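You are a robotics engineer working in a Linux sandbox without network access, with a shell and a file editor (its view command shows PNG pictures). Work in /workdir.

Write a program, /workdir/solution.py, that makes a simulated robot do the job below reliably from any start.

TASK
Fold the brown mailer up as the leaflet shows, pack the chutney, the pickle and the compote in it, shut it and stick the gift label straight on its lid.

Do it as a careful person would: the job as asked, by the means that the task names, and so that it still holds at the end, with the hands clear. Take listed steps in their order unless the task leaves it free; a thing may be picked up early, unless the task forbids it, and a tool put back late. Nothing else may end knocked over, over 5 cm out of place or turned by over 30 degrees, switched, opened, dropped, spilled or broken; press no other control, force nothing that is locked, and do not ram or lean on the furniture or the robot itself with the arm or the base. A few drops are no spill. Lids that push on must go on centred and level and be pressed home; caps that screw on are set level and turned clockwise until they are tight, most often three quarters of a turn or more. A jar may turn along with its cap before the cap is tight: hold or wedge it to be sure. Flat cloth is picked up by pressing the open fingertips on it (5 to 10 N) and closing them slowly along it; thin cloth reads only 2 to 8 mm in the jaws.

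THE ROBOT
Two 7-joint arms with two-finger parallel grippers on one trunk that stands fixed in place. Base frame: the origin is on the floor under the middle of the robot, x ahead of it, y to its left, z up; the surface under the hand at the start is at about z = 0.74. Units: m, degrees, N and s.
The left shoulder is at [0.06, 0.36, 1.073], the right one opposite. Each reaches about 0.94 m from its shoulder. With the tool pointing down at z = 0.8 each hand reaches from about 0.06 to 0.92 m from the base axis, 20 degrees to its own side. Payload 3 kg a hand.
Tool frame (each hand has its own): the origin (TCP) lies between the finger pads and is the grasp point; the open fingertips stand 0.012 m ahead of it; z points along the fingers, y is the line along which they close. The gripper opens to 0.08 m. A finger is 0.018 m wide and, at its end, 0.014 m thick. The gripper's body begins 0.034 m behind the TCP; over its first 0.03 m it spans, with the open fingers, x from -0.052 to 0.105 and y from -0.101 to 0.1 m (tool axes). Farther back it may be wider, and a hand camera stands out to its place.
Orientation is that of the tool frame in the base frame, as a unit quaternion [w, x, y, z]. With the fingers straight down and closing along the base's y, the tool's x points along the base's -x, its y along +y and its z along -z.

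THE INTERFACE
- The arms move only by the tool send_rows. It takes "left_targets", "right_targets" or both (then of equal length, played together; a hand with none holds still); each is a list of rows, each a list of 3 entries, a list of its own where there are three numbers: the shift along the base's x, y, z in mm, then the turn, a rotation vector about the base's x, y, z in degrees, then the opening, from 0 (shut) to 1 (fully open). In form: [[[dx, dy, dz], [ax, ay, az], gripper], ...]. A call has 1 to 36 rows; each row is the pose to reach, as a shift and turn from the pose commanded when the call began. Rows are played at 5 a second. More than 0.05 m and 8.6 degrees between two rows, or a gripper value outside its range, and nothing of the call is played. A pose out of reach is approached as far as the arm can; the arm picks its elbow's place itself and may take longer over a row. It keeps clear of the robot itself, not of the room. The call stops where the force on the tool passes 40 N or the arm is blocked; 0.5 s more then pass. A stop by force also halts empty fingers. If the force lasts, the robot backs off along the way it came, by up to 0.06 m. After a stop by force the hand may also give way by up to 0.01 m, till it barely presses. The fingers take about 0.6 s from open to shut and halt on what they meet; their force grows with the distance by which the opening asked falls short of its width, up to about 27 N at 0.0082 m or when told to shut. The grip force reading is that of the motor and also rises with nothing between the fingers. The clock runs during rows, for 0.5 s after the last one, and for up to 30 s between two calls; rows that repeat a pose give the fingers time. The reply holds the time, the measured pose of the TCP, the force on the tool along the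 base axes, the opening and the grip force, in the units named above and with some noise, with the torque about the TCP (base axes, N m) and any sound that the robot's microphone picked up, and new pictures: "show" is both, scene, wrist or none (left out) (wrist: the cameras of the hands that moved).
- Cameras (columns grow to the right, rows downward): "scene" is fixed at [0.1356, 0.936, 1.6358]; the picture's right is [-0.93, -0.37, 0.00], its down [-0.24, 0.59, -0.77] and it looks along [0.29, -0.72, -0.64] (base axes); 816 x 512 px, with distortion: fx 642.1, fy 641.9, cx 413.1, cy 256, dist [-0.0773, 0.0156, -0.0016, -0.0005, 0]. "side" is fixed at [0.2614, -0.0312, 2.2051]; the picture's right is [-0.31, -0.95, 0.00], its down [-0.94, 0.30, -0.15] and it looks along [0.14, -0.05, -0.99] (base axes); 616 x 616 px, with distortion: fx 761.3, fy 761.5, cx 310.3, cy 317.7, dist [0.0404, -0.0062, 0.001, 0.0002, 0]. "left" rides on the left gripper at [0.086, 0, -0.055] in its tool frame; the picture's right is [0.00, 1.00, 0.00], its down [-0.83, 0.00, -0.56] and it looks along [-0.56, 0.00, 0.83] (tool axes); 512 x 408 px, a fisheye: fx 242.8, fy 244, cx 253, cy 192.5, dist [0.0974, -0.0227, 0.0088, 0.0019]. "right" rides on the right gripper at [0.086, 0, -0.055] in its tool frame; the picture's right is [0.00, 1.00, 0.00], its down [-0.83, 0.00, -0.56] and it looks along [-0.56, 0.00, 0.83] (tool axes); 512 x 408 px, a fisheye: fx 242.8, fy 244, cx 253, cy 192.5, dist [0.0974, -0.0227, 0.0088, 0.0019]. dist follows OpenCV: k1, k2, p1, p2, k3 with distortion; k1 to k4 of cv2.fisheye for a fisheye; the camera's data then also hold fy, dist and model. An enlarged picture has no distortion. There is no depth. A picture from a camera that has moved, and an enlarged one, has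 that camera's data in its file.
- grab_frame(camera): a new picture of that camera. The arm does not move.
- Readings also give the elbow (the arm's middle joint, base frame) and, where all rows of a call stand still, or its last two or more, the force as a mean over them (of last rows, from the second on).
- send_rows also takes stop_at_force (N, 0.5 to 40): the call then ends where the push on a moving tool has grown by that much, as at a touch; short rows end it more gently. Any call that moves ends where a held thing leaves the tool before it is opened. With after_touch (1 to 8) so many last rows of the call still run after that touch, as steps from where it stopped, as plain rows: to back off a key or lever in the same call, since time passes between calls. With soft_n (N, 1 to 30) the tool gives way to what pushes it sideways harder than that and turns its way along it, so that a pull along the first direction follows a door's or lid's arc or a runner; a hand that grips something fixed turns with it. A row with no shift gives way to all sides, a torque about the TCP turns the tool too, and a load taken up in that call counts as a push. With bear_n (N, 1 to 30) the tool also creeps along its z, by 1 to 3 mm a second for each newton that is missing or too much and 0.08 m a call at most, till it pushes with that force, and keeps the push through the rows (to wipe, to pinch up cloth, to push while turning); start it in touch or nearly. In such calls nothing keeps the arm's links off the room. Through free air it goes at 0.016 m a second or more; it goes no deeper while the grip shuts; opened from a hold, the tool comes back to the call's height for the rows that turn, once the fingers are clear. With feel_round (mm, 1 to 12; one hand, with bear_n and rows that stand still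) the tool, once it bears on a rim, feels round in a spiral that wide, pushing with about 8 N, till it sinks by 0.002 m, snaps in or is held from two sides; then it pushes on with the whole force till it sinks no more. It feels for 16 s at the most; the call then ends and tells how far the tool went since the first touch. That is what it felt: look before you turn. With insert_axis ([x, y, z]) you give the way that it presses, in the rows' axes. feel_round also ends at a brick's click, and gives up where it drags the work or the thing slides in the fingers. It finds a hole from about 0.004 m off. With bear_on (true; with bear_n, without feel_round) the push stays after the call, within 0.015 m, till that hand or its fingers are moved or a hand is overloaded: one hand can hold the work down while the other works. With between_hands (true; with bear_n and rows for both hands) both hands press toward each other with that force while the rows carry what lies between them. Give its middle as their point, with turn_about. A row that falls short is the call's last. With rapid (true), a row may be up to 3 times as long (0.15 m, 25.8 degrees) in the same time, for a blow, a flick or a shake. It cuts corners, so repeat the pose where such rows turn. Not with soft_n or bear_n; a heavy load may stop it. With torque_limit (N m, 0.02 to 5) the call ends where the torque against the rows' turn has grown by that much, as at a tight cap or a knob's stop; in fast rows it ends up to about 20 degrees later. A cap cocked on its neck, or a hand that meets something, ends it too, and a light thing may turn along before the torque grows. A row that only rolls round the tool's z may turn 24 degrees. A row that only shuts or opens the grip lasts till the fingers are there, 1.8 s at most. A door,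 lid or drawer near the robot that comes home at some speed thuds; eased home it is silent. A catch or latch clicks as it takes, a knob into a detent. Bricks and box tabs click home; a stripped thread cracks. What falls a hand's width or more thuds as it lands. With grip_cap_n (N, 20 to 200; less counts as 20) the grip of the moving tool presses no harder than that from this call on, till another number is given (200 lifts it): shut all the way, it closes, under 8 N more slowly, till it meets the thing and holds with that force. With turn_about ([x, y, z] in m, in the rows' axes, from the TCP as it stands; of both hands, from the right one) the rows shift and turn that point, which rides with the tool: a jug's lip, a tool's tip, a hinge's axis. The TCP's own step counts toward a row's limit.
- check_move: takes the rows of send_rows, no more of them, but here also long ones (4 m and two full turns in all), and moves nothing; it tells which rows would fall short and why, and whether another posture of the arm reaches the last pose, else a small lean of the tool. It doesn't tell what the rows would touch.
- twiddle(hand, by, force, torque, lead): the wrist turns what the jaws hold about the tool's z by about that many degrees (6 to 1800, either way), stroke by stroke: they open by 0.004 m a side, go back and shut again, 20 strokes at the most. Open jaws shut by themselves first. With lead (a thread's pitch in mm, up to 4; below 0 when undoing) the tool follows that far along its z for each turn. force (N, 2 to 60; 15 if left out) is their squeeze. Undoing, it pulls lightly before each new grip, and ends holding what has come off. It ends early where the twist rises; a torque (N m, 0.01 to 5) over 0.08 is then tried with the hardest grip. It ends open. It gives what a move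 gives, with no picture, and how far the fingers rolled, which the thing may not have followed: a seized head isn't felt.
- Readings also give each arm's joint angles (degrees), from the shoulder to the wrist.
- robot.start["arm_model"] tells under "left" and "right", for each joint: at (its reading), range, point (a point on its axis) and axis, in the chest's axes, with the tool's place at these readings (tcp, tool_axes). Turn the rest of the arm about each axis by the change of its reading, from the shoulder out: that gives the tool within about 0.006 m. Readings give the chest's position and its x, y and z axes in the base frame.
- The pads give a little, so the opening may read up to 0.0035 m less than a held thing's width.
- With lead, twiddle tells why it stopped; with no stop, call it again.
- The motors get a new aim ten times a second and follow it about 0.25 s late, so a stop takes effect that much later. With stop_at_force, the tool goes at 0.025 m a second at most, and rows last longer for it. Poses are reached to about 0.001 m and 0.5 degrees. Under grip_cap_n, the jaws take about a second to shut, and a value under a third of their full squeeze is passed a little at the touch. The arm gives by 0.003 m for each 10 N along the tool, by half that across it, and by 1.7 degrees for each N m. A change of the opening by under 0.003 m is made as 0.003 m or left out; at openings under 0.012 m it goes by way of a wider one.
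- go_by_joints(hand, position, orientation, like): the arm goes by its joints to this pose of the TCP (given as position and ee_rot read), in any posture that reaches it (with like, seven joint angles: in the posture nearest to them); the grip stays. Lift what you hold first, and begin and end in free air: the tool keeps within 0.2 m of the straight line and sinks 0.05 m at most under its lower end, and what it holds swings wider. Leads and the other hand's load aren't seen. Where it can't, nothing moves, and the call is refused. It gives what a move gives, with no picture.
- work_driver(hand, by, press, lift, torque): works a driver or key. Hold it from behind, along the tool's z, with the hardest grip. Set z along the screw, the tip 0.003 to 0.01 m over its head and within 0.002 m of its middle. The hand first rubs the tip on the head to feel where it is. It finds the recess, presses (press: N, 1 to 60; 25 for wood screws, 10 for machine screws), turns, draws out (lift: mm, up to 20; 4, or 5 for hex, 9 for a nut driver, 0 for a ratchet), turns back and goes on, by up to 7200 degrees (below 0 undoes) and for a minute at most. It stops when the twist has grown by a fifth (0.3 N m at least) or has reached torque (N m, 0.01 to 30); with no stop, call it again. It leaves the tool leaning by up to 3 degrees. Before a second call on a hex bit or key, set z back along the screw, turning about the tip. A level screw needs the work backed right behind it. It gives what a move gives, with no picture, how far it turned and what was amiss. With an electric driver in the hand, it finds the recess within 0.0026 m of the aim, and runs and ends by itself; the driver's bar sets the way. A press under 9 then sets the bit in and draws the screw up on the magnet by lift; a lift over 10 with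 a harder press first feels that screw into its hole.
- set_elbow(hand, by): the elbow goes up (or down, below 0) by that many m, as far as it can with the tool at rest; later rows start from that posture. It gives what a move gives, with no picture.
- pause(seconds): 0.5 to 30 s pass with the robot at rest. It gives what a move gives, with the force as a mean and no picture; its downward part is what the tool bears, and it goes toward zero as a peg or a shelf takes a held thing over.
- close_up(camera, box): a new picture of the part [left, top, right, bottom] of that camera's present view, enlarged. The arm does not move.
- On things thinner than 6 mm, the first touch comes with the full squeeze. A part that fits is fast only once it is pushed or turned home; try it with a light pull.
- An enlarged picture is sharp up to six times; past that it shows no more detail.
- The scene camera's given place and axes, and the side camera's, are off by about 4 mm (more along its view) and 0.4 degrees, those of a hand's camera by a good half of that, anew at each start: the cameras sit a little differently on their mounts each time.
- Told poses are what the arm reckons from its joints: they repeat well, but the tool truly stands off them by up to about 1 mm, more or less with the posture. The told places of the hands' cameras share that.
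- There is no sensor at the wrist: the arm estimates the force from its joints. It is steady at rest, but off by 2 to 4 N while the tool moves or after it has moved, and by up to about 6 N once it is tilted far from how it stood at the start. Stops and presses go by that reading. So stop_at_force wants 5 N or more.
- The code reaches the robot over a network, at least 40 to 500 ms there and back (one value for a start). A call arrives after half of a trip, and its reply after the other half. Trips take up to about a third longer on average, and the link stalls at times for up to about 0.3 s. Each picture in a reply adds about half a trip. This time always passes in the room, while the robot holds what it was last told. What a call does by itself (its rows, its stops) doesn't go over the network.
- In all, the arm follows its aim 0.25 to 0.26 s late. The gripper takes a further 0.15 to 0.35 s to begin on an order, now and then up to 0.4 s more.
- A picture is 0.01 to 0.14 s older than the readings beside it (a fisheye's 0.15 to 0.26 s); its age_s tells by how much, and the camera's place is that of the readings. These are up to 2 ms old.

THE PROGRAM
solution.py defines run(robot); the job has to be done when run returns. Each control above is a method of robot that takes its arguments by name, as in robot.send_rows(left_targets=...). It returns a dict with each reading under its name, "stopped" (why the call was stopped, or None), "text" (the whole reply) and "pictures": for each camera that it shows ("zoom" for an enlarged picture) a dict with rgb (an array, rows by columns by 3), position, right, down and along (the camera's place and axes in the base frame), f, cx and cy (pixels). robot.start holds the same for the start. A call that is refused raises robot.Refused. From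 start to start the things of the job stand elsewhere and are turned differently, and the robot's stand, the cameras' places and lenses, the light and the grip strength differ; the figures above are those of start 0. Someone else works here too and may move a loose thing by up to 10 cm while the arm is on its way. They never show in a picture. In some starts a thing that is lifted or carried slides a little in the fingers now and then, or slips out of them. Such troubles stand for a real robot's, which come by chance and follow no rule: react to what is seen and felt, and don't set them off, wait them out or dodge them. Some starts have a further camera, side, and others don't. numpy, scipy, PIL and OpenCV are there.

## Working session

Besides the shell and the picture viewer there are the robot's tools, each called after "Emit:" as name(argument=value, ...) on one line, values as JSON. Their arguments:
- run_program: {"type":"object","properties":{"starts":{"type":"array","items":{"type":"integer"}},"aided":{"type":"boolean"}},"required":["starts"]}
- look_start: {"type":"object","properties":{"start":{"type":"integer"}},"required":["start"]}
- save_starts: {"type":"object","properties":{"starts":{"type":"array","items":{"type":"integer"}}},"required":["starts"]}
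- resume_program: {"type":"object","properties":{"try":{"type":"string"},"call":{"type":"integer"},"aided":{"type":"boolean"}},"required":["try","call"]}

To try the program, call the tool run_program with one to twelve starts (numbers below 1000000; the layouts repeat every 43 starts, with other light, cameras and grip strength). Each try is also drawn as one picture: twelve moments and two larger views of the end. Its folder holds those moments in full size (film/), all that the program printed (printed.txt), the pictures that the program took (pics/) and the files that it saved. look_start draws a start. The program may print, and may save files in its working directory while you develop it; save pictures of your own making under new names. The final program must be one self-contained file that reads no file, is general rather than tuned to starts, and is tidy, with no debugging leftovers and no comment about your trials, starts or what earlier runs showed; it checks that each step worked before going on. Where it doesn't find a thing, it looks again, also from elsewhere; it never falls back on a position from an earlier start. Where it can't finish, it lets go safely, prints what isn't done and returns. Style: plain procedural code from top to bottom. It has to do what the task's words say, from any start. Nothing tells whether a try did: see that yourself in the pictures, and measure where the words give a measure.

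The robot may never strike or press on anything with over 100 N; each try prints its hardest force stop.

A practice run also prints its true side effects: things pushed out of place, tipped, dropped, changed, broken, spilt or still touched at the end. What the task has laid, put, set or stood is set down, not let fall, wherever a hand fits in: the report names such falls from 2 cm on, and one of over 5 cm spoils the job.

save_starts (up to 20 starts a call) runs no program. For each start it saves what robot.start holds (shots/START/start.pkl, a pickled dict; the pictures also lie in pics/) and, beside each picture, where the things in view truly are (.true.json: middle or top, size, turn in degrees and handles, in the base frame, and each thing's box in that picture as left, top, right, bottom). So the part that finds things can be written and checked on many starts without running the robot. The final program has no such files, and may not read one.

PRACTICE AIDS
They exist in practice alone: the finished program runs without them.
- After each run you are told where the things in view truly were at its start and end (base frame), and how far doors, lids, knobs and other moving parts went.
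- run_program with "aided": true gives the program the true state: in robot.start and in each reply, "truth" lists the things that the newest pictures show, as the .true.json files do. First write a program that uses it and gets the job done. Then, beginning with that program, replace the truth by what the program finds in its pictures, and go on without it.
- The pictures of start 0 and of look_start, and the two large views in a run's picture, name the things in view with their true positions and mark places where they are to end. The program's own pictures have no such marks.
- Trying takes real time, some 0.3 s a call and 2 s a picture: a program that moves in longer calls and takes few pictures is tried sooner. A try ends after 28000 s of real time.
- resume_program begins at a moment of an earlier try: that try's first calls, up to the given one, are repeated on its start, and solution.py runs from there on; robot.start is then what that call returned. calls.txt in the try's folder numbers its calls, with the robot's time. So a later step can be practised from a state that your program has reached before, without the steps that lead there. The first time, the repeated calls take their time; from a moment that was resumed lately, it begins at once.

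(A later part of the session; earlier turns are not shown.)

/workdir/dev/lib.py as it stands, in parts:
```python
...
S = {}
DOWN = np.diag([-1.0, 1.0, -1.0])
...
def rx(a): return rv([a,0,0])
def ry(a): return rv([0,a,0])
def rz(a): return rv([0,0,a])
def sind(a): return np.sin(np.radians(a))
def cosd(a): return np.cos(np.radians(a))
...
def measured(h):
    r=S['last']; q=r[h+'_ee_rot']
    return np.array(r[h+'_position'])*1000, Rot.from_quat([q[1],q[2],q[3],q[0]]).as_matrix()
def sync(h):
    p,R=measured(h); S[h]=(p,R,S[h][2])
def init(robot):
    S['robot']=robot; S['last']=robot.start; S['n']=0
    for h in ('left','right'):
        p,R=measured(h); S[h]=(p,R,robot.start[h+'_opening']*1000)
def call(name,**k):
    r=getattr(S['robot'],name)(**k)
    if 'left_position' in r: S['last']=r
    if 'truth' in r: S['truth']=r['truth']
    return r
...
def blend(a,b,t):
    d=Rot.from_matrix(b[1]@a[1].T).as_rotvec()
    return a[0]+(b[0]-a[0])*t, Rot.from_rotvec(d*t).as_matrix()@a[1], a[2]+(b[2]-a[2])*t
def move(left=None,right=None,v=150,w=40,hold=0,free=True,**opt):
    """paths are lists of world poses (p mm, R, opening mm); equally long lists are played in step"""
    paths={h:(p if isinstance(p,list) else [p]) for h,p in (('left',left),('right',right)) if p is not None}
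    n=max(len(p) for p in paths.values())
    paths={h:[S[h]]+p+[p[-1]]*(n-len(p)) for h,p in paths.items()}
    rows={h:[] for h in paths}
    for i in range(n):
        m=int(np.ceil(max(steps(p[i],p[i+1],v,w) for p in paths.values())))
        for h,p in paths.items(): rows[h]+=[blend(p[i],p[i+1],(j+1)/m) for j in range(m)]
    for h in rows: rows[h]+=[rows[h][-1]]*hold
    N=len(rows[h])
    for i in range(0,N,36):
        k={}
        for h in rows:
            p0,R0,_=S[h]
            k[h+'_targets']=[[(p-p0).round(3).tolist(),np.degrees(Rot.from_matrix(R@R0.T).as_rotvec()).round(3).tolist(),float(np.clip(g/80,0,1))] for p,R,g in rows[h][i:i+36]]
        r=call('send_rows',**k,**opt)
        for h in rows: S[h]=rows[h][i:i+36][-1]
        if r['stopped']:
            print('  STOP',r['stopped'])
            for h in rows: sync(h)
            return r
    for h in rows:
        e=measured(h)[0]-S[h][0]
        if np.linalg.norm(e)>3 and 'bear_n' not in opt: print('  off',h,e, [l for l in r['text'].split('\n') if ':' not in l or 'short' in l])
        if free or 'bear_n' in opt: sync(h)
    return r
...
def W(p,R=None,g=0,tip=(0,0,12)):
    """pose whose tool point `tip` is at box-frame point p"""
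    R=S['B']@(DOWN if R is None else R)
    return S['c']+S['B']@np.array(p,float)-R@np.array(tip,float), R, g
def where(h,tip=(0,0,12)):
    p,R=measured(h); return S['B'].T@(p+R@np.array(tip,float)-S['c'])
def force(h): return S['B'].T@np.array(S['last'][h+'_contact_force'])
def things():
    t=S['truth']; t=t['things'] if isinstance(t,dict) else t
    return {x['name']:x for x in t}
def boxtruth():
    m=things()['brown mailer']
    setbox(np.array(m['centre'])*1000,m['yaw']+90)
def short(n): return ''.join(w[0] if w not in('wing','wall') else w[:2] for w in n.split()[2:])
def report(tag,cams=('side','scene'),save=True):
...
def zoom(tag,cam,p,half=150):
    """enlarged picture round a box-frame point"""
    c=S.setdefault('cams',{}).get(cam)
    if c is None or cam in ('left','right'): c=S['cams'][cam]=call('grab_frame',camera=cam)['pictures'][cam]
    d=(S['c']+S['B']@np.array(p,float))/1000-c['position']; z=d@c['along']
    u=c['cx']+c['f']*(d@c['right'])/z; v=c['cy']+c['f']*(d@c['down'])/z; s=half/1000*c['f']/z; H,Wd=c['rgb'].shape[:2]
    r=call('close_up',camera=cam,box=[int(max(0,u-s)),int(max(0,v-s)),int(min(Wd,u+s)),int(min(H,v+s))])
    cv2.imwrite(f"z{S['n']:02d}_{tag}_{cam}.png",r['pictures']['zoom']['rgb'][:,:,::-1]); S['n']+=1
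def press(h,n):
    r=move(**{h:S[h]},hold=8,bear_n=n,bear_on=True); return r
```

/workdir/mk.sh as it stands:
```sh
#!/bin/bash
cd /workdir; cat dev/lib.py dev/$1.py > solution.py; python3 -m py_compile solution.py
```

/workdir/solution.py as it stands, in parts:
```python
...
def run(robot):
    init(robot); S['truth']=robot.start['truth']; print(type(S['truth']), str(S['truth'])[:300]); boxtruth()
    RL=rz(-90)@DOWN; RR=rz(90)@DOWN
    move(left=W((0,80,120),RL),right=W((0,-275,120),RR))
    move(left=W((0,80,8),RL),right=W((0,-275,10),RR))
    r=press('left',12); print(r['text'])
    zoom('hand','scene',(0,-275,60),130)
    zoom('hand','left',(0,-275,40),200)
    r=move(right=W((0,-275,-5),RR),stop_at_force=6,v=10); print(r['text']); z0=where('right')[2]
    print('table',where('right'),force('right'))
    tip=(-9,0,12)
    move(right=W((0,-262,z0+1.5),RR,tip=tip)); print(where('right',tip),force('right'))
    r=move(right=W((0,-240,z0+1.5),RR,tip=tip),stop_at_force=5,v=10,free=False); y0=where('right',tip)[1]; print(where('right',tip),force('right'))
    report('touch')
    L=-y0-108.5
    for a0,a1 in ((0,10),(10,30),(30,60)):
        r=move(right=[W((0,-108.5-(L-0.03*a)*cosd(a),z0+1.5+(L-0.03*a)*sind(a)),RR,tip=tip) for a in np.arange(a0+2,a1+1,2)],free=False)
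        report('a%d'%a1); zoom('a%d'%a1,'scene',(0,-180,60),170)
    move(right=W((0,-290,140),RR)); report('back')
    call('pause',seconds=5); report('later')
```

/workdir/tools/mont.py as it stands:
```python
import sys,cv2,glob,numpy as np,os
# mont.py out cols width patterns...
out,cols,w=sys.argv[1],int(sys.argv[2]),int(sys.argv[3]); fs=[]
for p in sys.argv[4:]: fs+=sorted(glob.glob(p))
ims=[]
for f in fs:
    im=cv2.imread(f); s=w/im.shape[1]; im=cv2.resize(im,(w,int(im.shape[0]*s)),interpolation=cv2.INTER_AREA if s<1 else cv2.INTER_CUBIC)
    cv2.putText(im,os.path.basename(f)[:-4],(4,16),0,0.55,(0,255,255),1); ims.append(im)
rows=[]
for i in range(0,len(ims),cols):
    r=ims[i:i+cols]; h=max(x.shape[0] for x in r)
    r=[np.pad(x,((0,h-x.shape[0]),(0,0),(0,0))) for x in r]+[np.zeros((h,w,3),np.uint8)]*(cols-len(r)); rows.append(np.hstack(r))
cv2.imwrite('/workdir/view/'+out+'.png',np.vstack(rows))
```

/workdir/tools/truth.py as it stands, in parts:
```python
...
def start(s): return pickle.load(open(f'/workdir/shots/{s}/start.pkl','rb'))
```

Emit:
run_program(starts=[27], aided=true)

```text
start 27: the program ran to its end; ended at 30 s after 30 calls; force stops 0; side effects: jam box is still touched; picture: runs/005_start27/film.png
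truly, at the start (base frame, m): brown mailer middle [0.475, -0.078, 0.741], turned -90.0 degrees; chutney middle [0.361, 0.209, 0.762], turned 112.0 degrees; brown mailer inside top [0.479, -0.078, 0.743], turned -90.0 degrees; pickle middle [0.619, 0.216, 0.762], turned -152.0 degrees; compote middle [0.414, 0.321, 0.762], turned 88.0 degrees; gift label middle [0.705, -0.345, 0.815], turned -115.0 degrees; brown mailer left inner wall middle [0.474, 0.141, 0.741], turned to 0.0 degrees (shut 90.0, open 0.0); brown mailer left wall top middle [0.474, 0.103, 0.741], turned to 0.0 degrees (shut 90.0, open 0.0); brown mailer left outer wall middle [0.475, 0.065, 0.741], turned to 0.0 degrees (shut 90.0, open 0.0); brown mailer left back ear middle [0.574, 0.058, 0.741], turned to 0.0 degrees (shut 90.0, open 0.0); brown mailer left front ear middle [0.375, 0.057, 0.741], turned to -0.0 degrees (shut 90.0, open 0.0); brown mailer back wall middle [0.576, -0.077, 0.741], turned to -0.0 degrees (shut 90.0, open 0.0); brown mailer right back ear middle [0.575, -0.212, 0.741], turned to 0.0 degrees (shut 90.0, open 0.0); brown mailer left lid wing middle [0.676, 0.046, 0.741], turned to 0.0 degrees (shut 90.0, open 0.0); brown mailer right outer wall middle [0.476, -0.221, 0.741], turned to 0.0 degrees (shut 90.0, open 0.0); brown mailer right wall top middle [0.476, -0.258, 0.741], turned to 0.0 degrees (shut 90.0, open 0.0)
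truly, at the end (base frame, m): brown mailer middle [0.475, -0.078, 0.741], turned -90.0 degrees; chutney middle [0.361, 0.209, 0.762], turned 112.0 degrees; brown mailer inside top [0.479, -0.078, 0.743], turned -90.0 degrees; pickle middle [0.619, 0.216, 0.762], turned -152.0 degrees; compote middle [0.414, 0.321, 0.762], turned 88.0 degrees; gift label middle [0.705, -0.345, 0.815], turned -115.0 degrees; brown mailer left outer wall middle [0.475, 0.065, 0.742], turned to 0.0 degrees (shut 90.0, open 0.0); brown mailer left wall top middle [0.475, 0.103, 0.742], turned to -0.0 degrees (shut 90.0, open 0.0); brown mailer left back ear middle [0.575, 0.057, 0.742], turned to 0.0 degrees (shut 90.0, open 0.0); brown mailer left front ear middle [0.375, 0.057, 0.742], turned to 0.0 degrees (shut 90.0, open 0.0); brown mailer back wall middle [0.577, -0.078, 0.741], turned to 0.0 degrees (shut 90.0, open 0.0); brown mailer front wall middle [0.375, -0.078, 0.742], turned to 0.0 degrees (shut 90.0, open 0.0); brown mailer left inner wall middle [0.475, 0.14, 0.742], turned to -0.0 degrees (shut 90.0, open 0.0); brown mailer right inner wall middle [0.476, -0.296, 0.742], turned to -0.0 degrees (shut 90.0, open 0.0); brown mailer right wall top middle [0.476, -0.259, 0.741], turned to 0.0 degrees (shut 90.0, open 0.0); brown mailer left lid wing middle [0.677, 0.046, 0.741], turned to 0.0 degrees (shut 90.0, open 0.0)
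truly, parts that move: brown mailer left inner wall turns from 90 (shut) to 0 (open) degrees: 0 at the start, 0 to 0 on the way, -0 at the end; brown mailer left wall top turns from 90 (shut) to 0 (open) degrees: 0 at the start, 0 to 0 on the way, -0 at the end; brown mailer left outer wall turns from 90 (shut) to 0 (open) degrees: 0 at the start, 0 to 0 on the way, 0 at the end; brown mailer left back ear turns from 90 (shut) to 0 (open) degrees: 0 at the start, 0 to 0 on the way, 0 at the end; brown mailer left front ear turns from 90 (shut) to 0 (open) degrees: -0 at the start, -0 to -0 on the way, 0 at the end; brown mailer back wall turns from 90 (shut) to 0 (open) degrees: -0 at the start, -0 to -0 on the way, 0 at the end; brown mailer right back ear turns from 90 (shut) to 0 (open) degrees: 0 at the start, 0 to 0 on the way, 0 at the end; brown mailer left lid wing turns from 90 (shut) to 0 (open) degrees: 0 at the start, 0 to 0 on the way, 0 at the end
rce: [1.29, -0.47, 0.08]
right_torque: [0.0, 0.23, -0.1]
right_opening: 0.0
right_grasp_force: 25.4
right_joint angles: [7.5, 21.4, -4.0, 150.5, 11.3, 8.2, -97.5]
right_elbow: [0.2508, -0.341, 1.337]
left joints allow a turn about the tool's z of: [200.0, -210.0]
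chest position: [-0.0001, 0.0002, 1.073]
chest axes: [[1.0, 0.0, 0.0003], [0.0, 1.0, -0.0001], [-0.0003, 0.0001, 1.0]]
  STOP stopped in row 7 (right hand): the force on the tool changed by as much as was asked; the commanded pose now lies on the row's line, as far along as the tool got
time_s: 9.6
left_position: [0.4755, 0.0012, 0.7552]
left_ee_rot: [0.002, 0.708, 0.707, -0.001]
left_contact_force: [-2.8, 2.8, 12.0]
left_still pressing with: 12
left_torque: [0.15, 0.12, 0.03]
left_opening: 0.0
left_grasp_force: 24.4
left_joint angles: [27.3, 34.7, 11.6, 124.5, -17.2, 22.0, -37.3]
left_elbow: [0.2711, 0.2319, 1.2869]
right_position: [0.4748, -0.3532, 0.7525]
right_ee_rot: [-0.001, 0.707, -0.707, 0.0]
right_contact_force: [2.8, -0.3, 0.1]
right_torque: [0.11, 0.23, -0.08]
right_opening: 0.0
right_grasp_force: 24.9
right_joint angles: [6.5, 23.3, -3.2, 149.9, 11.5, 6.9, -97.8]
right_elbow: [0.26, -0.3418, 1.3311]
right joints allow a turn about the tool's z of: [260.0, -170.0]
chest position: [-0.0001, 0.0001, 1.073]
chest axes: [[1.0, 0.0, 0.0003], [0.0, 1.0, 0.0], [-0.0003, 0.0, 1.0]]
stopped in row 7 (right hand): the force on the tool changed by as much as was asked; the commanded pose now lies on the row's line, as far along as the tool got
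table [  -0.2 -275.2    0.5] [ 2.8 -0.3  0.1]
[   0.4 -262.2    1.6] [0.3 0.6 0.4]
  STOP stopped in row 8 (right hand): the force on the tool changed by as much as was asked; the commanded pose now lies on the row's line, as far along as the tool got
[   0.3 -251.     2.2] [ 1.6 -1.7  1.1]
touch t=13 ([0.0, 0.0, 1.0], 0, 0)  | L [ 0.6 79.   3.2] [-3.   2.9 12.7] R [   0.3 -260.     2.2] [ 1.6 -1.7  1.1]
a10 t=15 ([0.0, 0.0, 1.0], 0, 0)  | L [ 0.6 79.   3.2] [-2.6  2.9 12. ] R [   0.2 -257.1   26.5] [1.4 0.1 0.8]
a30 t=18 ([0.0, 0.0, 1.0], 0, 0)  | L [ 0.6 79.   3.2] [-2.6  2.5 12. ] R [   0.2 -240.3   72.7] [ 2.3 -0.1 -0.4]
a60 t=22 ([0.0, 0.0, 1.0], 0, 0)  | L [ 0.7 79.   3.2] [-2.4  2.2 11.5] R [  -0.  -187.6  123.7] [ 0.1 -0.7  0.4]
back t=24 ([0.0, 0.0, 1.0], 0, 0)  | L [ 0.7 79.   3.2] [-1.5  2.4 12. ] R [  -0.5 -290.2  139.8] [1.7 1.2 1.5]
later t=30 ([0.0, 0.0, 1.0], 0, 0)  | L [ 0.8 78.9  3.2] [-1.3  1.6 11.4] R [  -0.2 -289.6  139.4] [1.5 1.4 1.6]
```

```bash
cd /workdir; head -30 runs/005_start27/printed.txt | cut -c1-300; python3 tools/mont.py m 3 660 'runs/005_start27/z*.png' runs/005_start27/v02*scene.png
```

```text
<class 'list'> [{'name': 'brown mailer', 'centre': [0.475, -0.078, 0.741], 'size': [0.216, 0.133, 0.003], 'yaw': -90.0, 'tilt': 0, 'foot_top_z': [0.74, 0.743]}, {'name': 'chutney', 'centre': [0.361, 0.209, 0.762], 'size': [0.052, 0.052, 0.045], 'yaw': 112.0, 'tilt': 0, 'foot_top_z': [0.74, 0.785]}, 
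time_s: 6.9
left_position: [0.4755, 0.0012, 0.7552]
left_ee_rot: [0.002, 0.708, 0.707, -0.001]
left_contact_force: [-2.9, 2.8, 12.0]
left_mean force: [-2.16, 2.21, 9.7]
left_still pressing with: 12
left_torque: [0.15, 0.11, 0.03]
left_opening: 0.0
left_grasp_force: 24.7
left_joint angles: [27.3, 34.7, 11.6, 124.5, -17.1, 22.0, -37.3]
left_elbow: [0.2711, 0.2319, 1.2869]
right_position: [0.4747, -0.3525, 0.762]
right_ee_rot: [-0.001, 0.707, -0.707, 0.0]
right_contact_force: [1.2, -0.5, 0.1]
right_mean force: [1.29, -0.47, 0.08]
right_torque: [0.0, 0.23, -0.1]
right_opening: 0.0
right_grasp_force: 25.4
right_joint angles: [7.5, 21.4, -4.0, 150.5, 11.3, 8.2, -97.5]
right_elbow: [0.2508, -0.341, 1.337]
left joints allow a turn about the tool's z of: [200.0, -210.0]
chest position: [-0.0001, 0.0002, 1.073]
chest axes: [[1.0, 0.0, 0.0003], [0.0, 1.0, -0.0001], [-0.0003, 0.0001, 1.0]]
  STOP stopped in row 7 (right hand): the force on the tool changed by as much as was asked; the commanded pose now lies on the row's line, as far along as the tool got
time_s: 9.6
left_position: [0.4755, 0.0012, 0.7552]
left_ee_rot: [0.002, 0.708, 0.707, -0.001]
left_contact_force: [-2.8, 2.8, 12.0]
left_still pressing with: 12
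```

View /workdir/view/m.png

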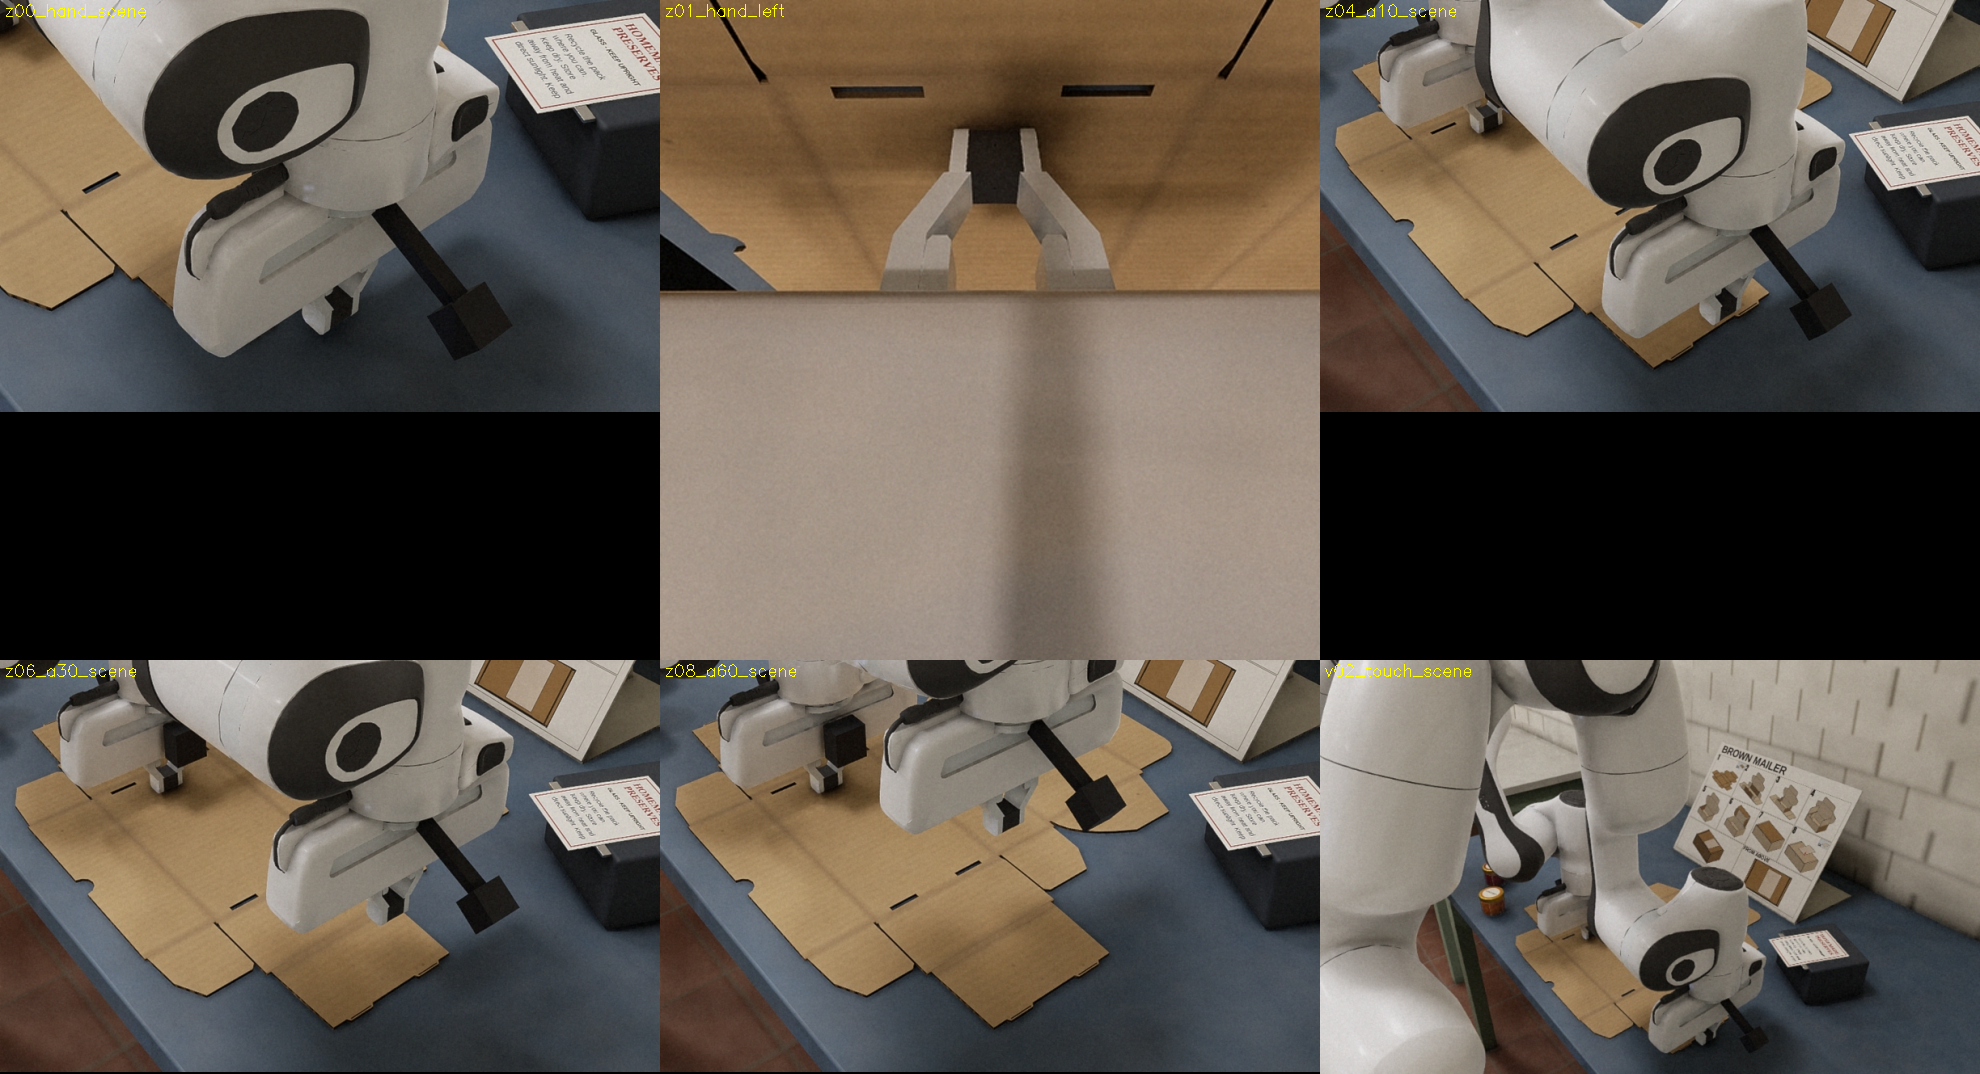

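```bash
cd /workdir; python3 - <<'E'
s=open('dev/lib.py').read()
s=s.replace("""            print('  STOP',r['stopped'])
            for h in rows: sync(h)
""","""            if 'stop_at_force' not in opt: print('  STOP',r['stopped'])
            for h in rows:
                p=measured(h)[0]; seq=[before[h]]+rows[h][i:i+36]
                cand=[blend(a,b,t) for a,b in zip(seq,seq[1:]) for t in np.linspace(0,1,21)]
                S[h]=min(cand,key=lambda c:np.linalg.norm(c[0]-p))
                if 'stop_at_force' not in opt: sync(h)
""").replace("        r=call('send_rows',**k,**opt)\n","        before={h:S[h] for h in rows}\n        r=call('send_rows',**k,**opt)\n").replace("free=True","free=False")
open('dev/lib.py','w').write(s)
E
cat > dev/e01.py <<'E'
def run(robot):
    init(robot); S['truth']=robot.start['truth']; boxtruth()
    RL=rz(-90)@DOWN; RR=rz(90)@DOWN
    move(left=W((0,80,120),RL),right=W((0,-275,120),RR))
    move(left=W((0,80,8),RL),right=W((0,-275,10),RR))
    r=press('left',15)
    tip=(-9,0,12)
    move(right=W((0,-262,0.5),RR,tip=tip)); print(where('right',tip),force('right'))
    for y in (-252,-251,-250,-249,-248):
        r=move(right=W((0,y,0.5),RR,tip=tip),v=20,hold=2); print(y,where('right',tip),force('right'))
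    report('touch',('side',))
    L=248-108.5
    for a0,a1 in ((0,4),(4,10),(10,30),(30,60)):
        r=move(right=[W((0,-108.5-(L-0.03*a)*cosd(a),0.5+(L-0.03*a)*sind(a)),RR,tip=tip) for a in np.arange(a0+2,a1+1,2)])
        report('a%d'%a1); zoom('a%d'%a1,'scene',(0,-180,60),170)
    move(right=W((0,-290,140),RR)); report('back')
    call('pause',seconds=5); report('later')
E
./mk.sh e01
```

```text
(no output)
```

Emit:
run_program(starts=[27], aided=true)

```text
start 27: the program ran to its end; ended at 33 s after 33 calls; force stops 0; side effects: jam box is still touched; picture: runs/006_start27/film.png
truly, at the start (base frame, m): brown mailer middle [0.475, -0.078, 0.741], turned -90.0 degrees; chutney middle [0.361, 0.209, 0.762], turned 112.0 degrees; brown mailer inside top [0.479, -0.078, 0.743], turned -90.0 degrees; pickle middle [0.619, 0.216, 0.762], turned -152.0 degrees; compote middle [0.414, 0.321, 0.762], turned 88.0 degrees; gift label middle [0.705, -0.345, 0.815], turned -115.0 degrees; brown mailer left inner wall middle [0.474, 0.141, 0.741], turned to 0.0 degrees (shut 90.0, open 0.0); brown mailer left wall top middle [0.474, 0.103, 0.741], turned to 0.0 degrees (shut 90.0, open 0.0); brown mailer left outer wall middle [0.475, 0.065, 0.741], turned to 0.0 degrees (shut 90.0, open 0.0); brown mailer left back ear middle [0.574, 0.058, 0.741], turned to 0.0 degrees (shut 90.0, open 0.0); brown mailer left front ear middle [0.375, 0.057, 0.741], turned to -0.0 degrees (shut 90.0, open 0.0); brown mailer back wall middle [0.576, -0.077, 0.741], turned to -0.0 degrees (shut 90.0, open 0.0); brown mailer right back ear middle [0.575, -0.212, 0.741], turned to 0.0 degrees (shut 90.0, open 0.0); brown mailer left lid wing middle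 [0.676, 0.046, 0.741], turned to 0.0 degrees (shut 90.0, open 0.0); brown mailer right outer wall middle [0.476, -0.221, 0.741], turned to 0.0 degrees (shut 90.0, open 0.0); brown mailer right wall top middle [0.476, -0.258, 0.741], turned to 0.0 degrees (shut 90.0, open 0.0)
truly, at the end (base frame, m): brown mailer middle [0.476, -0.078, 0.741], turned -90.0 degrees; chutney middle [0.361, 0.209, 0.762], turned 112.0 degrees; brown mailer inside top [0.48, -0.078, 0.743], turned -90.0 degrees; pickle middle [0.619, 0.216, 0.762], turned -152.0 degrees; compote middle [0.414, 0.321, 0.762], turned 88.0 degrees; gift label middle [0.705, -0.345, 0.815], turned -115.0 degrees; brown mailer left outer wall middle [0.475, 0.065, 0.742], turned to 0.0 degrees (shut 90.0, open 0.0); brown mailer left wall top middle [0.475, 0.103, 0.742], turned to -0.0 degrees (shut 90.0, open 0.0); brown mailer left back ear middle [0.575, 0.057, 0.742], turned to 0.0 degrees (shut 90.0, open 0.0); brown mailer left front ear middle [0.376, 0.057, 0.742], turned to 0.0 degrees (shut 90.0, open 0.0); brown mailer front wall middle [0.375, -0.078, 0.742], turned to 0.0 degrees (shut 90.0, open 0.0); brown mailer back wall middle [0.577, -0.078, 0.742], turned to 0.0 degrees (shut 90.0, open 0.0); brown mailer left inner wall middle [0.475, 0.14, 0.742], turned to -0.0 degrees (shut 90.0, open 0.0); brown mailer right inner wall middle [0.476, -0.296, 0.743], turned to 1.2 degrees (shut 90.0, open 0.0); brown mailer right wall top middle [0.476, -0.259, 0.742], turned to 1.1 degrees (shut 90.0, open 0.0); brown mailer left lid wing middle [0.677, 0.046, 0.742], turned to 0.0 degrees (shut 90.0, open 0.0)
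truly, parts that move: brown mailer left inner wall turns from 90 (shut) to 0 (open) degrees: 0 at the start, 0 to 0 on the way, -0 at the end; brown mailer left wall top turns from 90 (shut) to 0 (open) degrees: 0 at the start, 0 to 0 on the way, -0 at the end; brown mailer left outer wall turns from 90 (shut) to 0 (open) degrees: 0 at the start, 0 to 0 on the way, 0 at the end; brown mailer left back ear turns from 90 (shut) to 0 (open) degrees: 0 at the start, 0 to 0 on the way, 0 at the end; brown mailer left front ear turns from 90 (shut) to 0 (open) degrees: -0 at the start, -0 to -0 on the way, 0 at the end; brown mailer back wall turns from 90 (shut) to 0 (open) degrees: -0 at the start, -0 to -0 on the way, 0 at the end; brown mailer right back ear turns from 90 (shut) to 0 (open) degrees: 0 at the start, 0 to 0 on the way, 0 at the end; brown mailer left lid wing turns from 90 (shut) to 0 (open) degrees: 0 at the start, 0 to 0 on the way, 0 at the end
[   0.1 -261.9    1.2] [1.6 0.3 1.6]
-252 [  -0.1 -252.     0.7] [ 2.   0.  -0.8]
-251 [  -0.4 -250.9    1.1] [ 0.9  0.  -1.1]
-250 [  -0.3 -250.7    1.1] [ 0.1 -1.8 -1.2]
-249 [  -0.2 -250.8    0.9] [-1.  -6.4  1.1]
-248 [  -0.2 -250.8    0.9] [-1.  -6.4  1. ]
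touch t=14 ([0.0, 0.0, 1.0], 0, 0)  | L [ 0.2 79.8  3.1] [-3.8  3.8 15.2] R [  -0.2 -259.8    0.9] [-1.  -6.4  1. ]
a4 t=15 ([0.0, 0.0, 1.0], 0, 0) riwa=1 rwat=1 | L [ 0.2 79.9  3.1] [-3.8  4.8 15.9] R [  -0.5 -255.9   10.1] [ 0.8 -0.3 -1. ]
a10 t=17 ([0.0, 0.0, 1.0], 0, 0) riwa=1 rwat=1 | L [ 0.3 79.9  3.1] [-3.5  3.9 15.2] R [  -0.4 -254.3   24.9] [ 1.2 -0.6  0. ]
a30 t=20 ([0.0, 0.0, 1.0], 0, 0) riwa=1 rwat=1 | L [ 0.3 79.9  3.1] [-3.2  3.6 14.4] R [  -0.1 -237.1   69.9] [ 1.8  0.3 -1.1]
a60 t=25 ([0.0, 0.0, 1.0], 0, 0) riwa=1 rwat=1 | L [ 0.3 79.8  3.1] [-3.5  3.4 15.5] R [  -0.4 -186.2  120.4] [ 1.5 -0.3  0.6]
back t=27 ([0.0, 0.0, 1.0], 0, 0) riwa=1 rwat=1 | L [ 0.4 79.8  3.1] [-3.2  3.5 15. ] R [  -0.3 -289.7  140.1] [ 0.   2.3 -1.9]
later t=33 ([1.0, 0.0, 1.0], 0, 0) riwa=1 rwat=1 | L [ 0.4 79.7  3.1] [-3.3  3.6 15.1] R [  -0.2 -289.3  140. ] [ 0.   2.4 -1.9]
```

```bash
cd /workdir; cat > dev/e02.py <<'E'
def ang():
    return ' '.join(f"{short(n)}={t['now']:.1f}" for n,t in sorted(things().items()) if 'now' in t and abs(t['now'])>0.3)
def run(robot):
    init(robot); S['truth']=robot.start['truth']; boxtruth()
    RL=rz(-90)@DOWN; RR=rz(90)@DOWN
    move(left=W((0,80,120),RL),right=W((0,-275,120),RR))
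    move(left=W((0,80,8),RL),right=W((0,-275,30),RR))
    r=press('left',20); print('truth' in r, len(things()))
    call('grab_frame',camera='scene')
    tests=[('x0',RR,(-9,0,12),0),('x+3',rx(3)@RR,(9,0,12),0),('x-6',rx(-6)@RR,(-9,0,12),0),('x-20',rx(-20)@RR,(-9,0,12),0),('in-4',rx(-4)@DOWN,(0,-15,12),30),('in-12',rx(-12)@DOWN,(0,-15,12),30),('out0',DOWN,(0,13,12),0)]
    for name,R,tip,g in tests:
        off=-18 if name=='x+3' else 0
        move(right=W((0,-262+off,20),R,g,tip),hold=3)
        move(right=W((0,-262+off,3),R,g,tip))
        move(right=W((0,-262+off,-6),R,g,tip),stop_at_force=5,v=8); z=where('right',tip)[2]; print(name,'table',where('right',tip),force('right'))
        move(right=W((0,-256+off,z),R,g,tip),v=30)
        move(right=W((0,-240+off,z),R,g,tip),v=8,stop_at_force=7); y=where('right',tip)[1]; print('  edge',where('right',tip),force('right'),ang())
        for dz in (1.5,3,6,12):
            r=move(right=W((0,y+2.5+dz*dz/140,z+dz),R,g,tip),v=10); print('   ',dz,where('right',tip),force('right'),ang())
        call('grab_frame',camera='scene'); print('   pic',ang())
        move(right=W((0,-270+off,20),R,g,tip)); print('   after',ang())
E
./mk.sh e02
```

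```text
(no output)
```

Emit:
run_program(starts=[27], aided=true)

```text
start 27: the program ran to its end; ended at 94 s after 81 calls; force stops 0; side effects: jam box is still touched; picture: runs/007_start27/film.png
truly, at the start (base frame, m): brown mailer middle [0.475, -0.078, 0.741], turned -90.0 degrees; chutney middle [0.361, 0.209, 0.762], turned 112.0 degrees; brown mailer inside top [0.479, -0.078, 0.743], turned -90.0 degrees; pickle middle [0.619, 0.216, 0.762], turned -152.0 degrees; compote middle [0.414, 0.321, 0.762], turned 88.0 degrees; gift label middle [0.705, -0.345, 0.815], turned -115.0 degrees; brown mailer left inner wall middle [0.474, 0.141, 0.741], turned to 0.0 degrees (shut 90.0, open 0.0); brown mailer left wall top middle [0.474, 0.103, 0.741], turned to 0.0 degrees (shut 90.0, open 0.0); brown mailer left outer wall middle [0.475, 0.065, 0.741], turned to 0.0 degrees (shut 90.0, open 0.0); brown mailer left back ear middle [0.574, 0.058, 0.741], turned to 0.0 degrees (shut 90.0, open 0.0); brown mailer left front ear middle [0.375, 0.057, 0.741], turned to -0.0 degrees (shut 90.0, open 0.0); brown mailer back wall middle [0.576, -0.077, 0.741], turned to -0.0 degrees (shut 90.0, open 0.0); brown mailer right back ear middle [0.575, -0.212, 0.741], turned to 0.0 degrees (shut 90.0, open 0.0); brown mailer left lid wing middle [0.676, 0.046, 0.741], turned to 0.0 degrees (shut 90.0, open 0.0); brown mailer right outer wall middle [0.476, -0.221, 0.741], turned to 0.0 degrees (shut 90.0, open 0.0); brown mailer right wall top middle [0.476, -0.258, 0.741], turned to 0.0 degrees (shut 90.0, open 0.0)
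truly, at the end (base frame, m): brown mailer middle [0.476, -0.079, 0.741], turned -90.0 degrees; chutney middle [0.361, 0.209, 0.762], turned 112.0 degrees; brown mailer inside top [0.48, -0.079, 0.743], turned -90.0 degrees; pickle middle [0.619, 0.216, 0.762], turned -152.0 degrees; compote middle [0.414, 0.321, 0.762], turned 88.0 degrees; gift label middle [0.705, -0.345, 0.815], turned -115.0 degrees; brown mailer left outer wall middle [0.476, 0.064, 0.742], turned to 0.0 degrees (shut 90.0, open 0.0); brown mailer right inner wall middle [0.477, -0.297, 0.742], turned to 0.1 degrees (shut 90.0, open 0.0); brown mailer left wall top middle [0.476, 0.102, 0.742], turned to -0.0 degrees (shut 90.0, open 0.0); brown mailer right wall top middle [0.477, -0.26, 0.742], turned to -0.1 degrees (shut 90.0, open 0.0); brown mailer left front ear middle [0.376, 0.056, 0.742], turned to 0.0 degrees (shut 90.0, open 0.0); brown mailer left back ear middle [0.576, 0.056, 0.741], turned to 0.0 degrees (shut 90.0, open 0.0); brown mailer front wall middle [0.375, -0.079, 0.742], turned to 0.0 degrees (shut 90.0, open 0.0); brown mailer back wall middle [0.577, -0.079, 0.741], turned to 0.0 degrees (shut 90.0, open 0.0); brown mailer left inner wall middle [0.476, 0.139, 0.742], turned to -0.0 degrees (shut 90.0, open 0.0); brown mailer right outer wall middle [0.476, -0.222, 0.742], turned to 0.0 degrees (shut 90.0, open 0.0)
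truly, parts that move: brown mailer left inner wall turns from 90 (shut) to 0 (open) degrees: 0 at the start, 0 to 0 on the way, -0 at the end; brown mailer left wall top turns from 90 (shut) to 0 (open) degrees: 0 at the start, 0 to 0 on the way, -0 at the end; brown mailer left outer wall turns from 90 (shut) to 0 (open) degrees: 0 at the start, 0 to 0 on the way, 0 at the end; brown mailer left back ear turns from 90 (shut) to 0 (open) degrees: 0 at the start, 0 to 0 on the way, 0 at the end; brown mailer left front ear turns from 90 (shut) to 0 (open) degrees: -0 at the start, -0 to -0 on the way, 0 at the end; brown mailer back wall turns from 90 (shut) to 0 (open) degrees: -0 at the start, -0 to -0 on the way, 0 at the end; brown mailer right back ear turns from 90 (shut) to 0 (open) degrees: 0 at the start, 0 to 0 on the way, 0 at the end; brown mailer left lid wing turns from 90 (shut) to 0 (open) degrees: 0 at the start, 0 to 0 on the way, 0 at the end
wa=0.5 rwat=0.7
   pic riwa=0.6 rowa=0.5 rwat=0.7
   after riwa=0.6 rowa=0.5 rwat=0.7
x-6 table [  -0.7 -262.     0.6] [ 0.1 -0.4  1.1]
  edge [  -0.4 -252.     0.4] [ 1.9 -1.3 -0.5] riwa=0.6 rowa=0.4 rwat=0.7
    1.5 [  -0.3 -251.8    1.4] [ 0.3 -5.7  0.2] riwa=1.1 rowa=0.5 rwat=1.1
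    3 [  -0.6 -251.5    2.7] [ 0.  -5.3 -0.6] riwa=1.6 rowa=0.5 rwat=1.6
    6 [  -0.4 -251.6    5.8] [ 1.3 -6.4  0.2] riwa=1.9 rowa=1.2 rwat=2.1
    12 [  -0.4 -250.8   11.7] [ 3.  -4.5 -0.5] riwa=2.7 rowa=2.9 rwat=2.9
   pic riwa=2.7 rowa=2.9 rwat=2.9
   after riwa=1.0 rwat=0.8
x-20 table [  -0.6 -261.4    0.3] [ 1.5 -0.6  1. ]
  edge [  -0.5 -253.     0.5] [ 0.9 -1.8 -0.1] riwa=0.9 rwat=0.7
    1.5 [  -0.4 -252.8    1.3] [ 1.6 -5.1 -0.5] riwa=0.9 rwat=1.0
    3 [  -0.4 -252.6    2.9] [ 1.5 -5.4 -0.1] riwa=1.4 rwat=1.5
    6 [  -0.3 -252.5    5.9] [ 1.5 -5.5 -0.3] riwa=2.6 rowa=0.4 rwat=2.6
    12 [  -0.4 -251.5   12.1] [ 0.9 -7.   0.2] riwa=4.2 rowa=1.3 rwat=4.2
   pic riwa=4.2 rowa=1.3 rwat=4.2
   after riwa=0.8 rwat=0.7
in-4 table [  -0.7 -261.8    5.9] [ 1.9 -1.8  1.2]
  edge [  -0.5 -240.1    8.5] [ 1.9  0.3 -0.4] 
    1.5 [  -0.2 -237.1    9.8] [1.8 0.7 2.3] 
    3 [  -0.5 -236.9   10.9] [ 1.9 -0.5 -0.2] 
    6 [  -0.6 -237.3   14.2] [ 2.3 -0.7 -1. ] 
    12 [  -0.8 -236.4   19.5] [1.  0.7 0.2] 
   pic 
   after 
  off right [-0.2  1.1  7.5] []
in-12 table [   0.8 -261.2   11.6] [0.9 0.3 5.1]
  off right [-0.4 -0.1  6.2] []
  off right [-0.4 -0.2  6.3] []
  edge [  -0.4 -240.1   17.8] [ 0.1 -0.1  2.6] 
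  off right [-0.4  0.1  6.4] []
    1.5 [  -0.4 -237.5   19.4] [1.5 0.  0.5] 
  off right [-0.2  0.7  6.7] []
    3 [  -0.2 -236.8   21.2] [1.4 1.  0.6] 
  off right [-0.5  0.5  6.8] []
    6 [  -0.5 -236.8   24.3] [ 2.3  1.7 -0.6] 
  off right [-0.4 -0.2  6.9] []
    12 [  -0.4 -236.7   30.4] [ 1.3 -0.2 -0.1] 
   pic 
  off right [-0.2  0.8  7.2] []
   after 
  off right [-0.5  0.3  7.2] []
  off right [-0.3  0.3  7. ] []
  off right [-0.1  0.1  6.6] []
out0 table [  -0.1 -261.9    0.5] [1.6 1.2 1.8]
  off right [0.  0.3 7.2] []
  off right [-0.3 -0.2  6.7] []
  edge [  -0.3 -240.2    7.1] [ 2.9 -0.7  1.6] 
  off right [-0.4  0.4  6.6] []
    1.5 [  -0.4 -237.3    8.5] [ 1.8 -0.7  0.8] 
  off right [-0.4  0.5  6.2] []
    3 [  -0.4 -237.2    9.7] [ 1.3 -0.9 -1.7] 
  off right [-0.1  0.5  6.6] []
    6 [  -0.1 -237.    13.1] [ 1.6 -0.2 -0.4] 
  off right [-0.1  0.8  6.6] []
    12 [  -0.1 -235.9   19. ] [ 2.2 -0.1  0.6] 
   pic 
  off right [-0.4  0.5  6.9] []
   after
```

```bash
cd /workdir; cat $(ls -d runs/* | tail -1)/printed.txt
```

```text
True 16
x0 table [  -0.9 -262.     0.4] [0.7 1.5 1.8]
  edge [  -0.4 -255.9    0.4] [ 0.2 -1.4  0.7] 
    1.5 [  -0.1 -253.5    2.1] [ 2.5  1.2 -0.2] 
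    3 [  -0.4 -253.3    3.1] [ 1.5  0.4 -0.7] 
    6 [  -0.2 -253.9    6.4] [-0.2  1.7 -0.7] 
    12 [  -0.2 -252.5   12.2] [ 1.1  1.2 -0.6] 
   pic 
   after 
x+3 table [  -0.2 -280.5    0.3] [3.4 0.7 0.3]
  edge [  -0.6 -269.2    0.5] [ 1.1 -0.8  1.4] 
    1.5 [  -0.2 -269.2    2. ] [ 0.2 -5.6  1.7] rowa=0.5
    3 [  -0.3 -269.4    3.3] [ 0.5 -5.6  0.3] rowa=1.0
    6 [  -0.4 -266.2    6.3] [ 0.9  1.1 -0.4] riwa=0.6 rowa=0.5 rwat=0.7
    12 [  -0.3 -265.4   13. ] [1.3 0.6 0.4] riwa=0.6 rowa=0.5 rwat=0.7
   pic riwa=0.6 rowa=0.5 rwat=0.7
   after riwa=0.6 rowa=0.5 rwat=0.7
x-6 table [  -0.7 -262.     0.6] [ 0.1 -0.4  1.1]
  edge [  -0.4 -252.     0.4] [ 1.9 -1.3 -0.5] riwa=0.6 rowa=0.4 rwat=0.7
    1.5 [  -0.3 -251.8    1.4] [ 0.3 -5.7  0.2] riwa=1.1 rowa=0.5 rwat=1.1
    3 [  -0.6 -251.5    2.7] [ 0.  -5.3 -0.6] riwa=1.6 rowa=0.5 rwat=1.6
    6 [  -0.4 -251.6    5.8] [ 1.3 -6.4  0.2] riwa=1.9 rowa=1.2 rwat=2.1
    12 [  -0.4 -250.8   11.7] [ 3.  -4.5 -0.5] riwa=2.7 rowa=2.9 rwat=2.9
   pic riwa=2.7 rowa=2.9 rwat=2.9
   after riwa=1.0 rwat=0.8
x-20 table [  -0.6 -261.4    0.3] [ 1.5 -0.6  1. ]
  edge [  -0.5 -253.     0.5] [ 0.9 -1.8 -0.1] riwa=0.9 rwat=0.7
    1.5 [  -0.4 -252.8    1.3] [ 1.6 -5.1 -0.5] riwa=0.9 rwat=1.0
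    3 [  -0.4 -252.6    2.9] [ 1.5 -5.4 -0.1] riwa=1.4 rwat=1.5
    6 [  -0.3 -252.5    5.9] [ 1.5 -5.5 -0.3] riwa=2.6 rowa=0.4 rwat=2.6
    12 [  -0.4 -251.5   12.1] [ 0.9 -7.   0.2] riwa=4.2 rowa=1.3 rwat=4.2
   pic riwa=4.2 rowa=1.3 rwat=4.2
   after riwa=0.8 rwat=0.7
in-4 table [  -0.7 -261.8    5.9] [ 1.9 -1.8  1.2]
  edge [  -0.5 -240.1    8.5] [ 1.9  0.3 -0.4] 
    1.5 [  -0.2 -237.1    9.8] [1.8 0.7 2.3] 
    3 [  -0.5 -236.9   10.9] [ 1.9 -0.5 -0.2] 
    6 [  -0.6 -237.3   14.2] [ 2.3 -0.7 -1. ] 
    12 [  -0.8 -236.4   19.5] [1.  0.7 0.2] 
   pic 
   after 
  off right [-0.2  1.1  7.5] []
in-12 table [   0.8 -261.2   11.6] [0.9 0.3 5.1]
  off right [-0.4 -0.1  6.2] []
  off right [-0.4 -0.2  6.3] []
  edge [  -0.4 -240.1   17.8] [ 0.1 -0.1  2.6] 
  off right [-0.4  0.1  6.4] []
    1.5 [  -0.4 -237.5   19.4] [1.5 0.  0.5] 
  off right [-0.2  0.7  6.7] []
    3 [  -0.2 -236.8   21.2] [1.4 1.  0.6] 
  off right [-0.5  0.5  6.8] []
    6 [  -0.5 -236.8   24.3] [ 2.3  1.7 -0.6] 
  off right [-0.4 -0.2  6.9] []
    12 [  -0.4 -236.7   30.4] [ 1.3 -0.2 -0.1] 
   pic 
  off right [-0.2  0.8  7.2] []
   after 
  off right [-0.5  0.3  7.2] []
  off right [-0.3  0.3  7. ] []
  off right [-0.1  0.1  6.6] []
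out0 table [  -0.1 -261.9    0.5] [1.6 1.2 1.8]
  off right [0.  0.3 7.2] []
  off right [-0.3 -0.2  6.7] []
  edge [  -0.3 -240.2    7.1] [ 2.9 -0.7  1.6] 
  off right [-0.4  0.4  6.6] []
    1.5 [  -0.4 -237.3    8.5] [ 1.8 -0.7  0.8] 
  off right [-0.4  0.5  6.2] []
    3 [  -0.4 -237.2    9.7] [ 1.3 -0.9 -1.7] 
  off right [-0.1  0.5  6.6] []
    6 [  -0.1 -237.    13.1] [ 1.6 -0.2 -0.4] 
  off right [-0.1  0.8  6.6] []
    12 [  -0.1 -235.9   19. ] [ 2.2 -0.1  0.6] 
   pic 
  off right [-0.4  0.5  6.9] []
   after 
```

```bash
cd /workdir
cat >> dev/lib.py <<'E'
def ang():
    t=things(); m=t.get('brown mailer')
    if m: m=((S['B'].T@(np.array(m['centre'])*1000-S['c'])).round(0).tolist(),round(m['yaw']+90-S['yaw']),m['tilt'])
    return str(m)+' '+' '.join(f"{short(n)}={t['now']:.1f}" for n,t in sorted(t.items()) if 'now' in t and abs(t['now'])>0.3)
def pic(tag,c):
    r=call('grab_frame',camera=c); cv2.imwrite(f"v{S['n']:02d}_{tag}_{c}.png",r['pictures'][c]['rgb'][:,:,::-1]); S['n']+=1
E
cat > dev/e03.py <<'E'
def run(robot):
    init(robot); S['truth']=robot.start['truth']; boxtruth()
    RL=rz(-90)@DOWN
    R=ry(10)@DOWN; tip=(-9,0,12)
    move(left=W((0,100,120),RL),right=W((-160,-60,120),R,0,tip))
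    move(left=W((0,100,8),RL),right=W((-160,-60,30),R,0,tip))
    r=press('left',20)
    pic('a','scene'); print(list(things()))
    P=lambda x,z,R=R: W((x,-60,z),R,0,tip)
    move(right=P(-145,0.3))
    for x in (-137,-135,-133.5):
        move(right=P(x,0.3),v=20); print(x,where('right',tip),force('right'),ang())
    L=133.5-66.5
    def arc(a): return P(-66.5-L*cosd(a),0.3+L*sind(a))
    for a0,a1 in ((0,10),(10,20),(20,30),(30,45),(45,60)):
        move(right=[arc(a) for a in np.arange(a0+2.5,a1+1,2.5)]); print(a1,where('right',tip),force('right'),ang())
    pic('b','scene')
    for a in (70,90,105,120,135):
        move(right=P(-125,45),hold=2); print('  released',ang())
        move(right=[P(-66.5-45/np.tan(np.radians(min(a,90))),45)]+([P(-66.5-45*cosd(b),45*sind(b)+1.5) for b in np.arange(95,a+1,5)]),v=60); print(a,where('right',tip),force('right'),ang())
        move(right=P(-66.5,45))
    move(right=P(-125,45),hold=2); print('  released',ang())
    call('pause',seconds=5); print(ang())
    pic('c','scene')
E
./mk.sh e03
```

```text
(no output)
```

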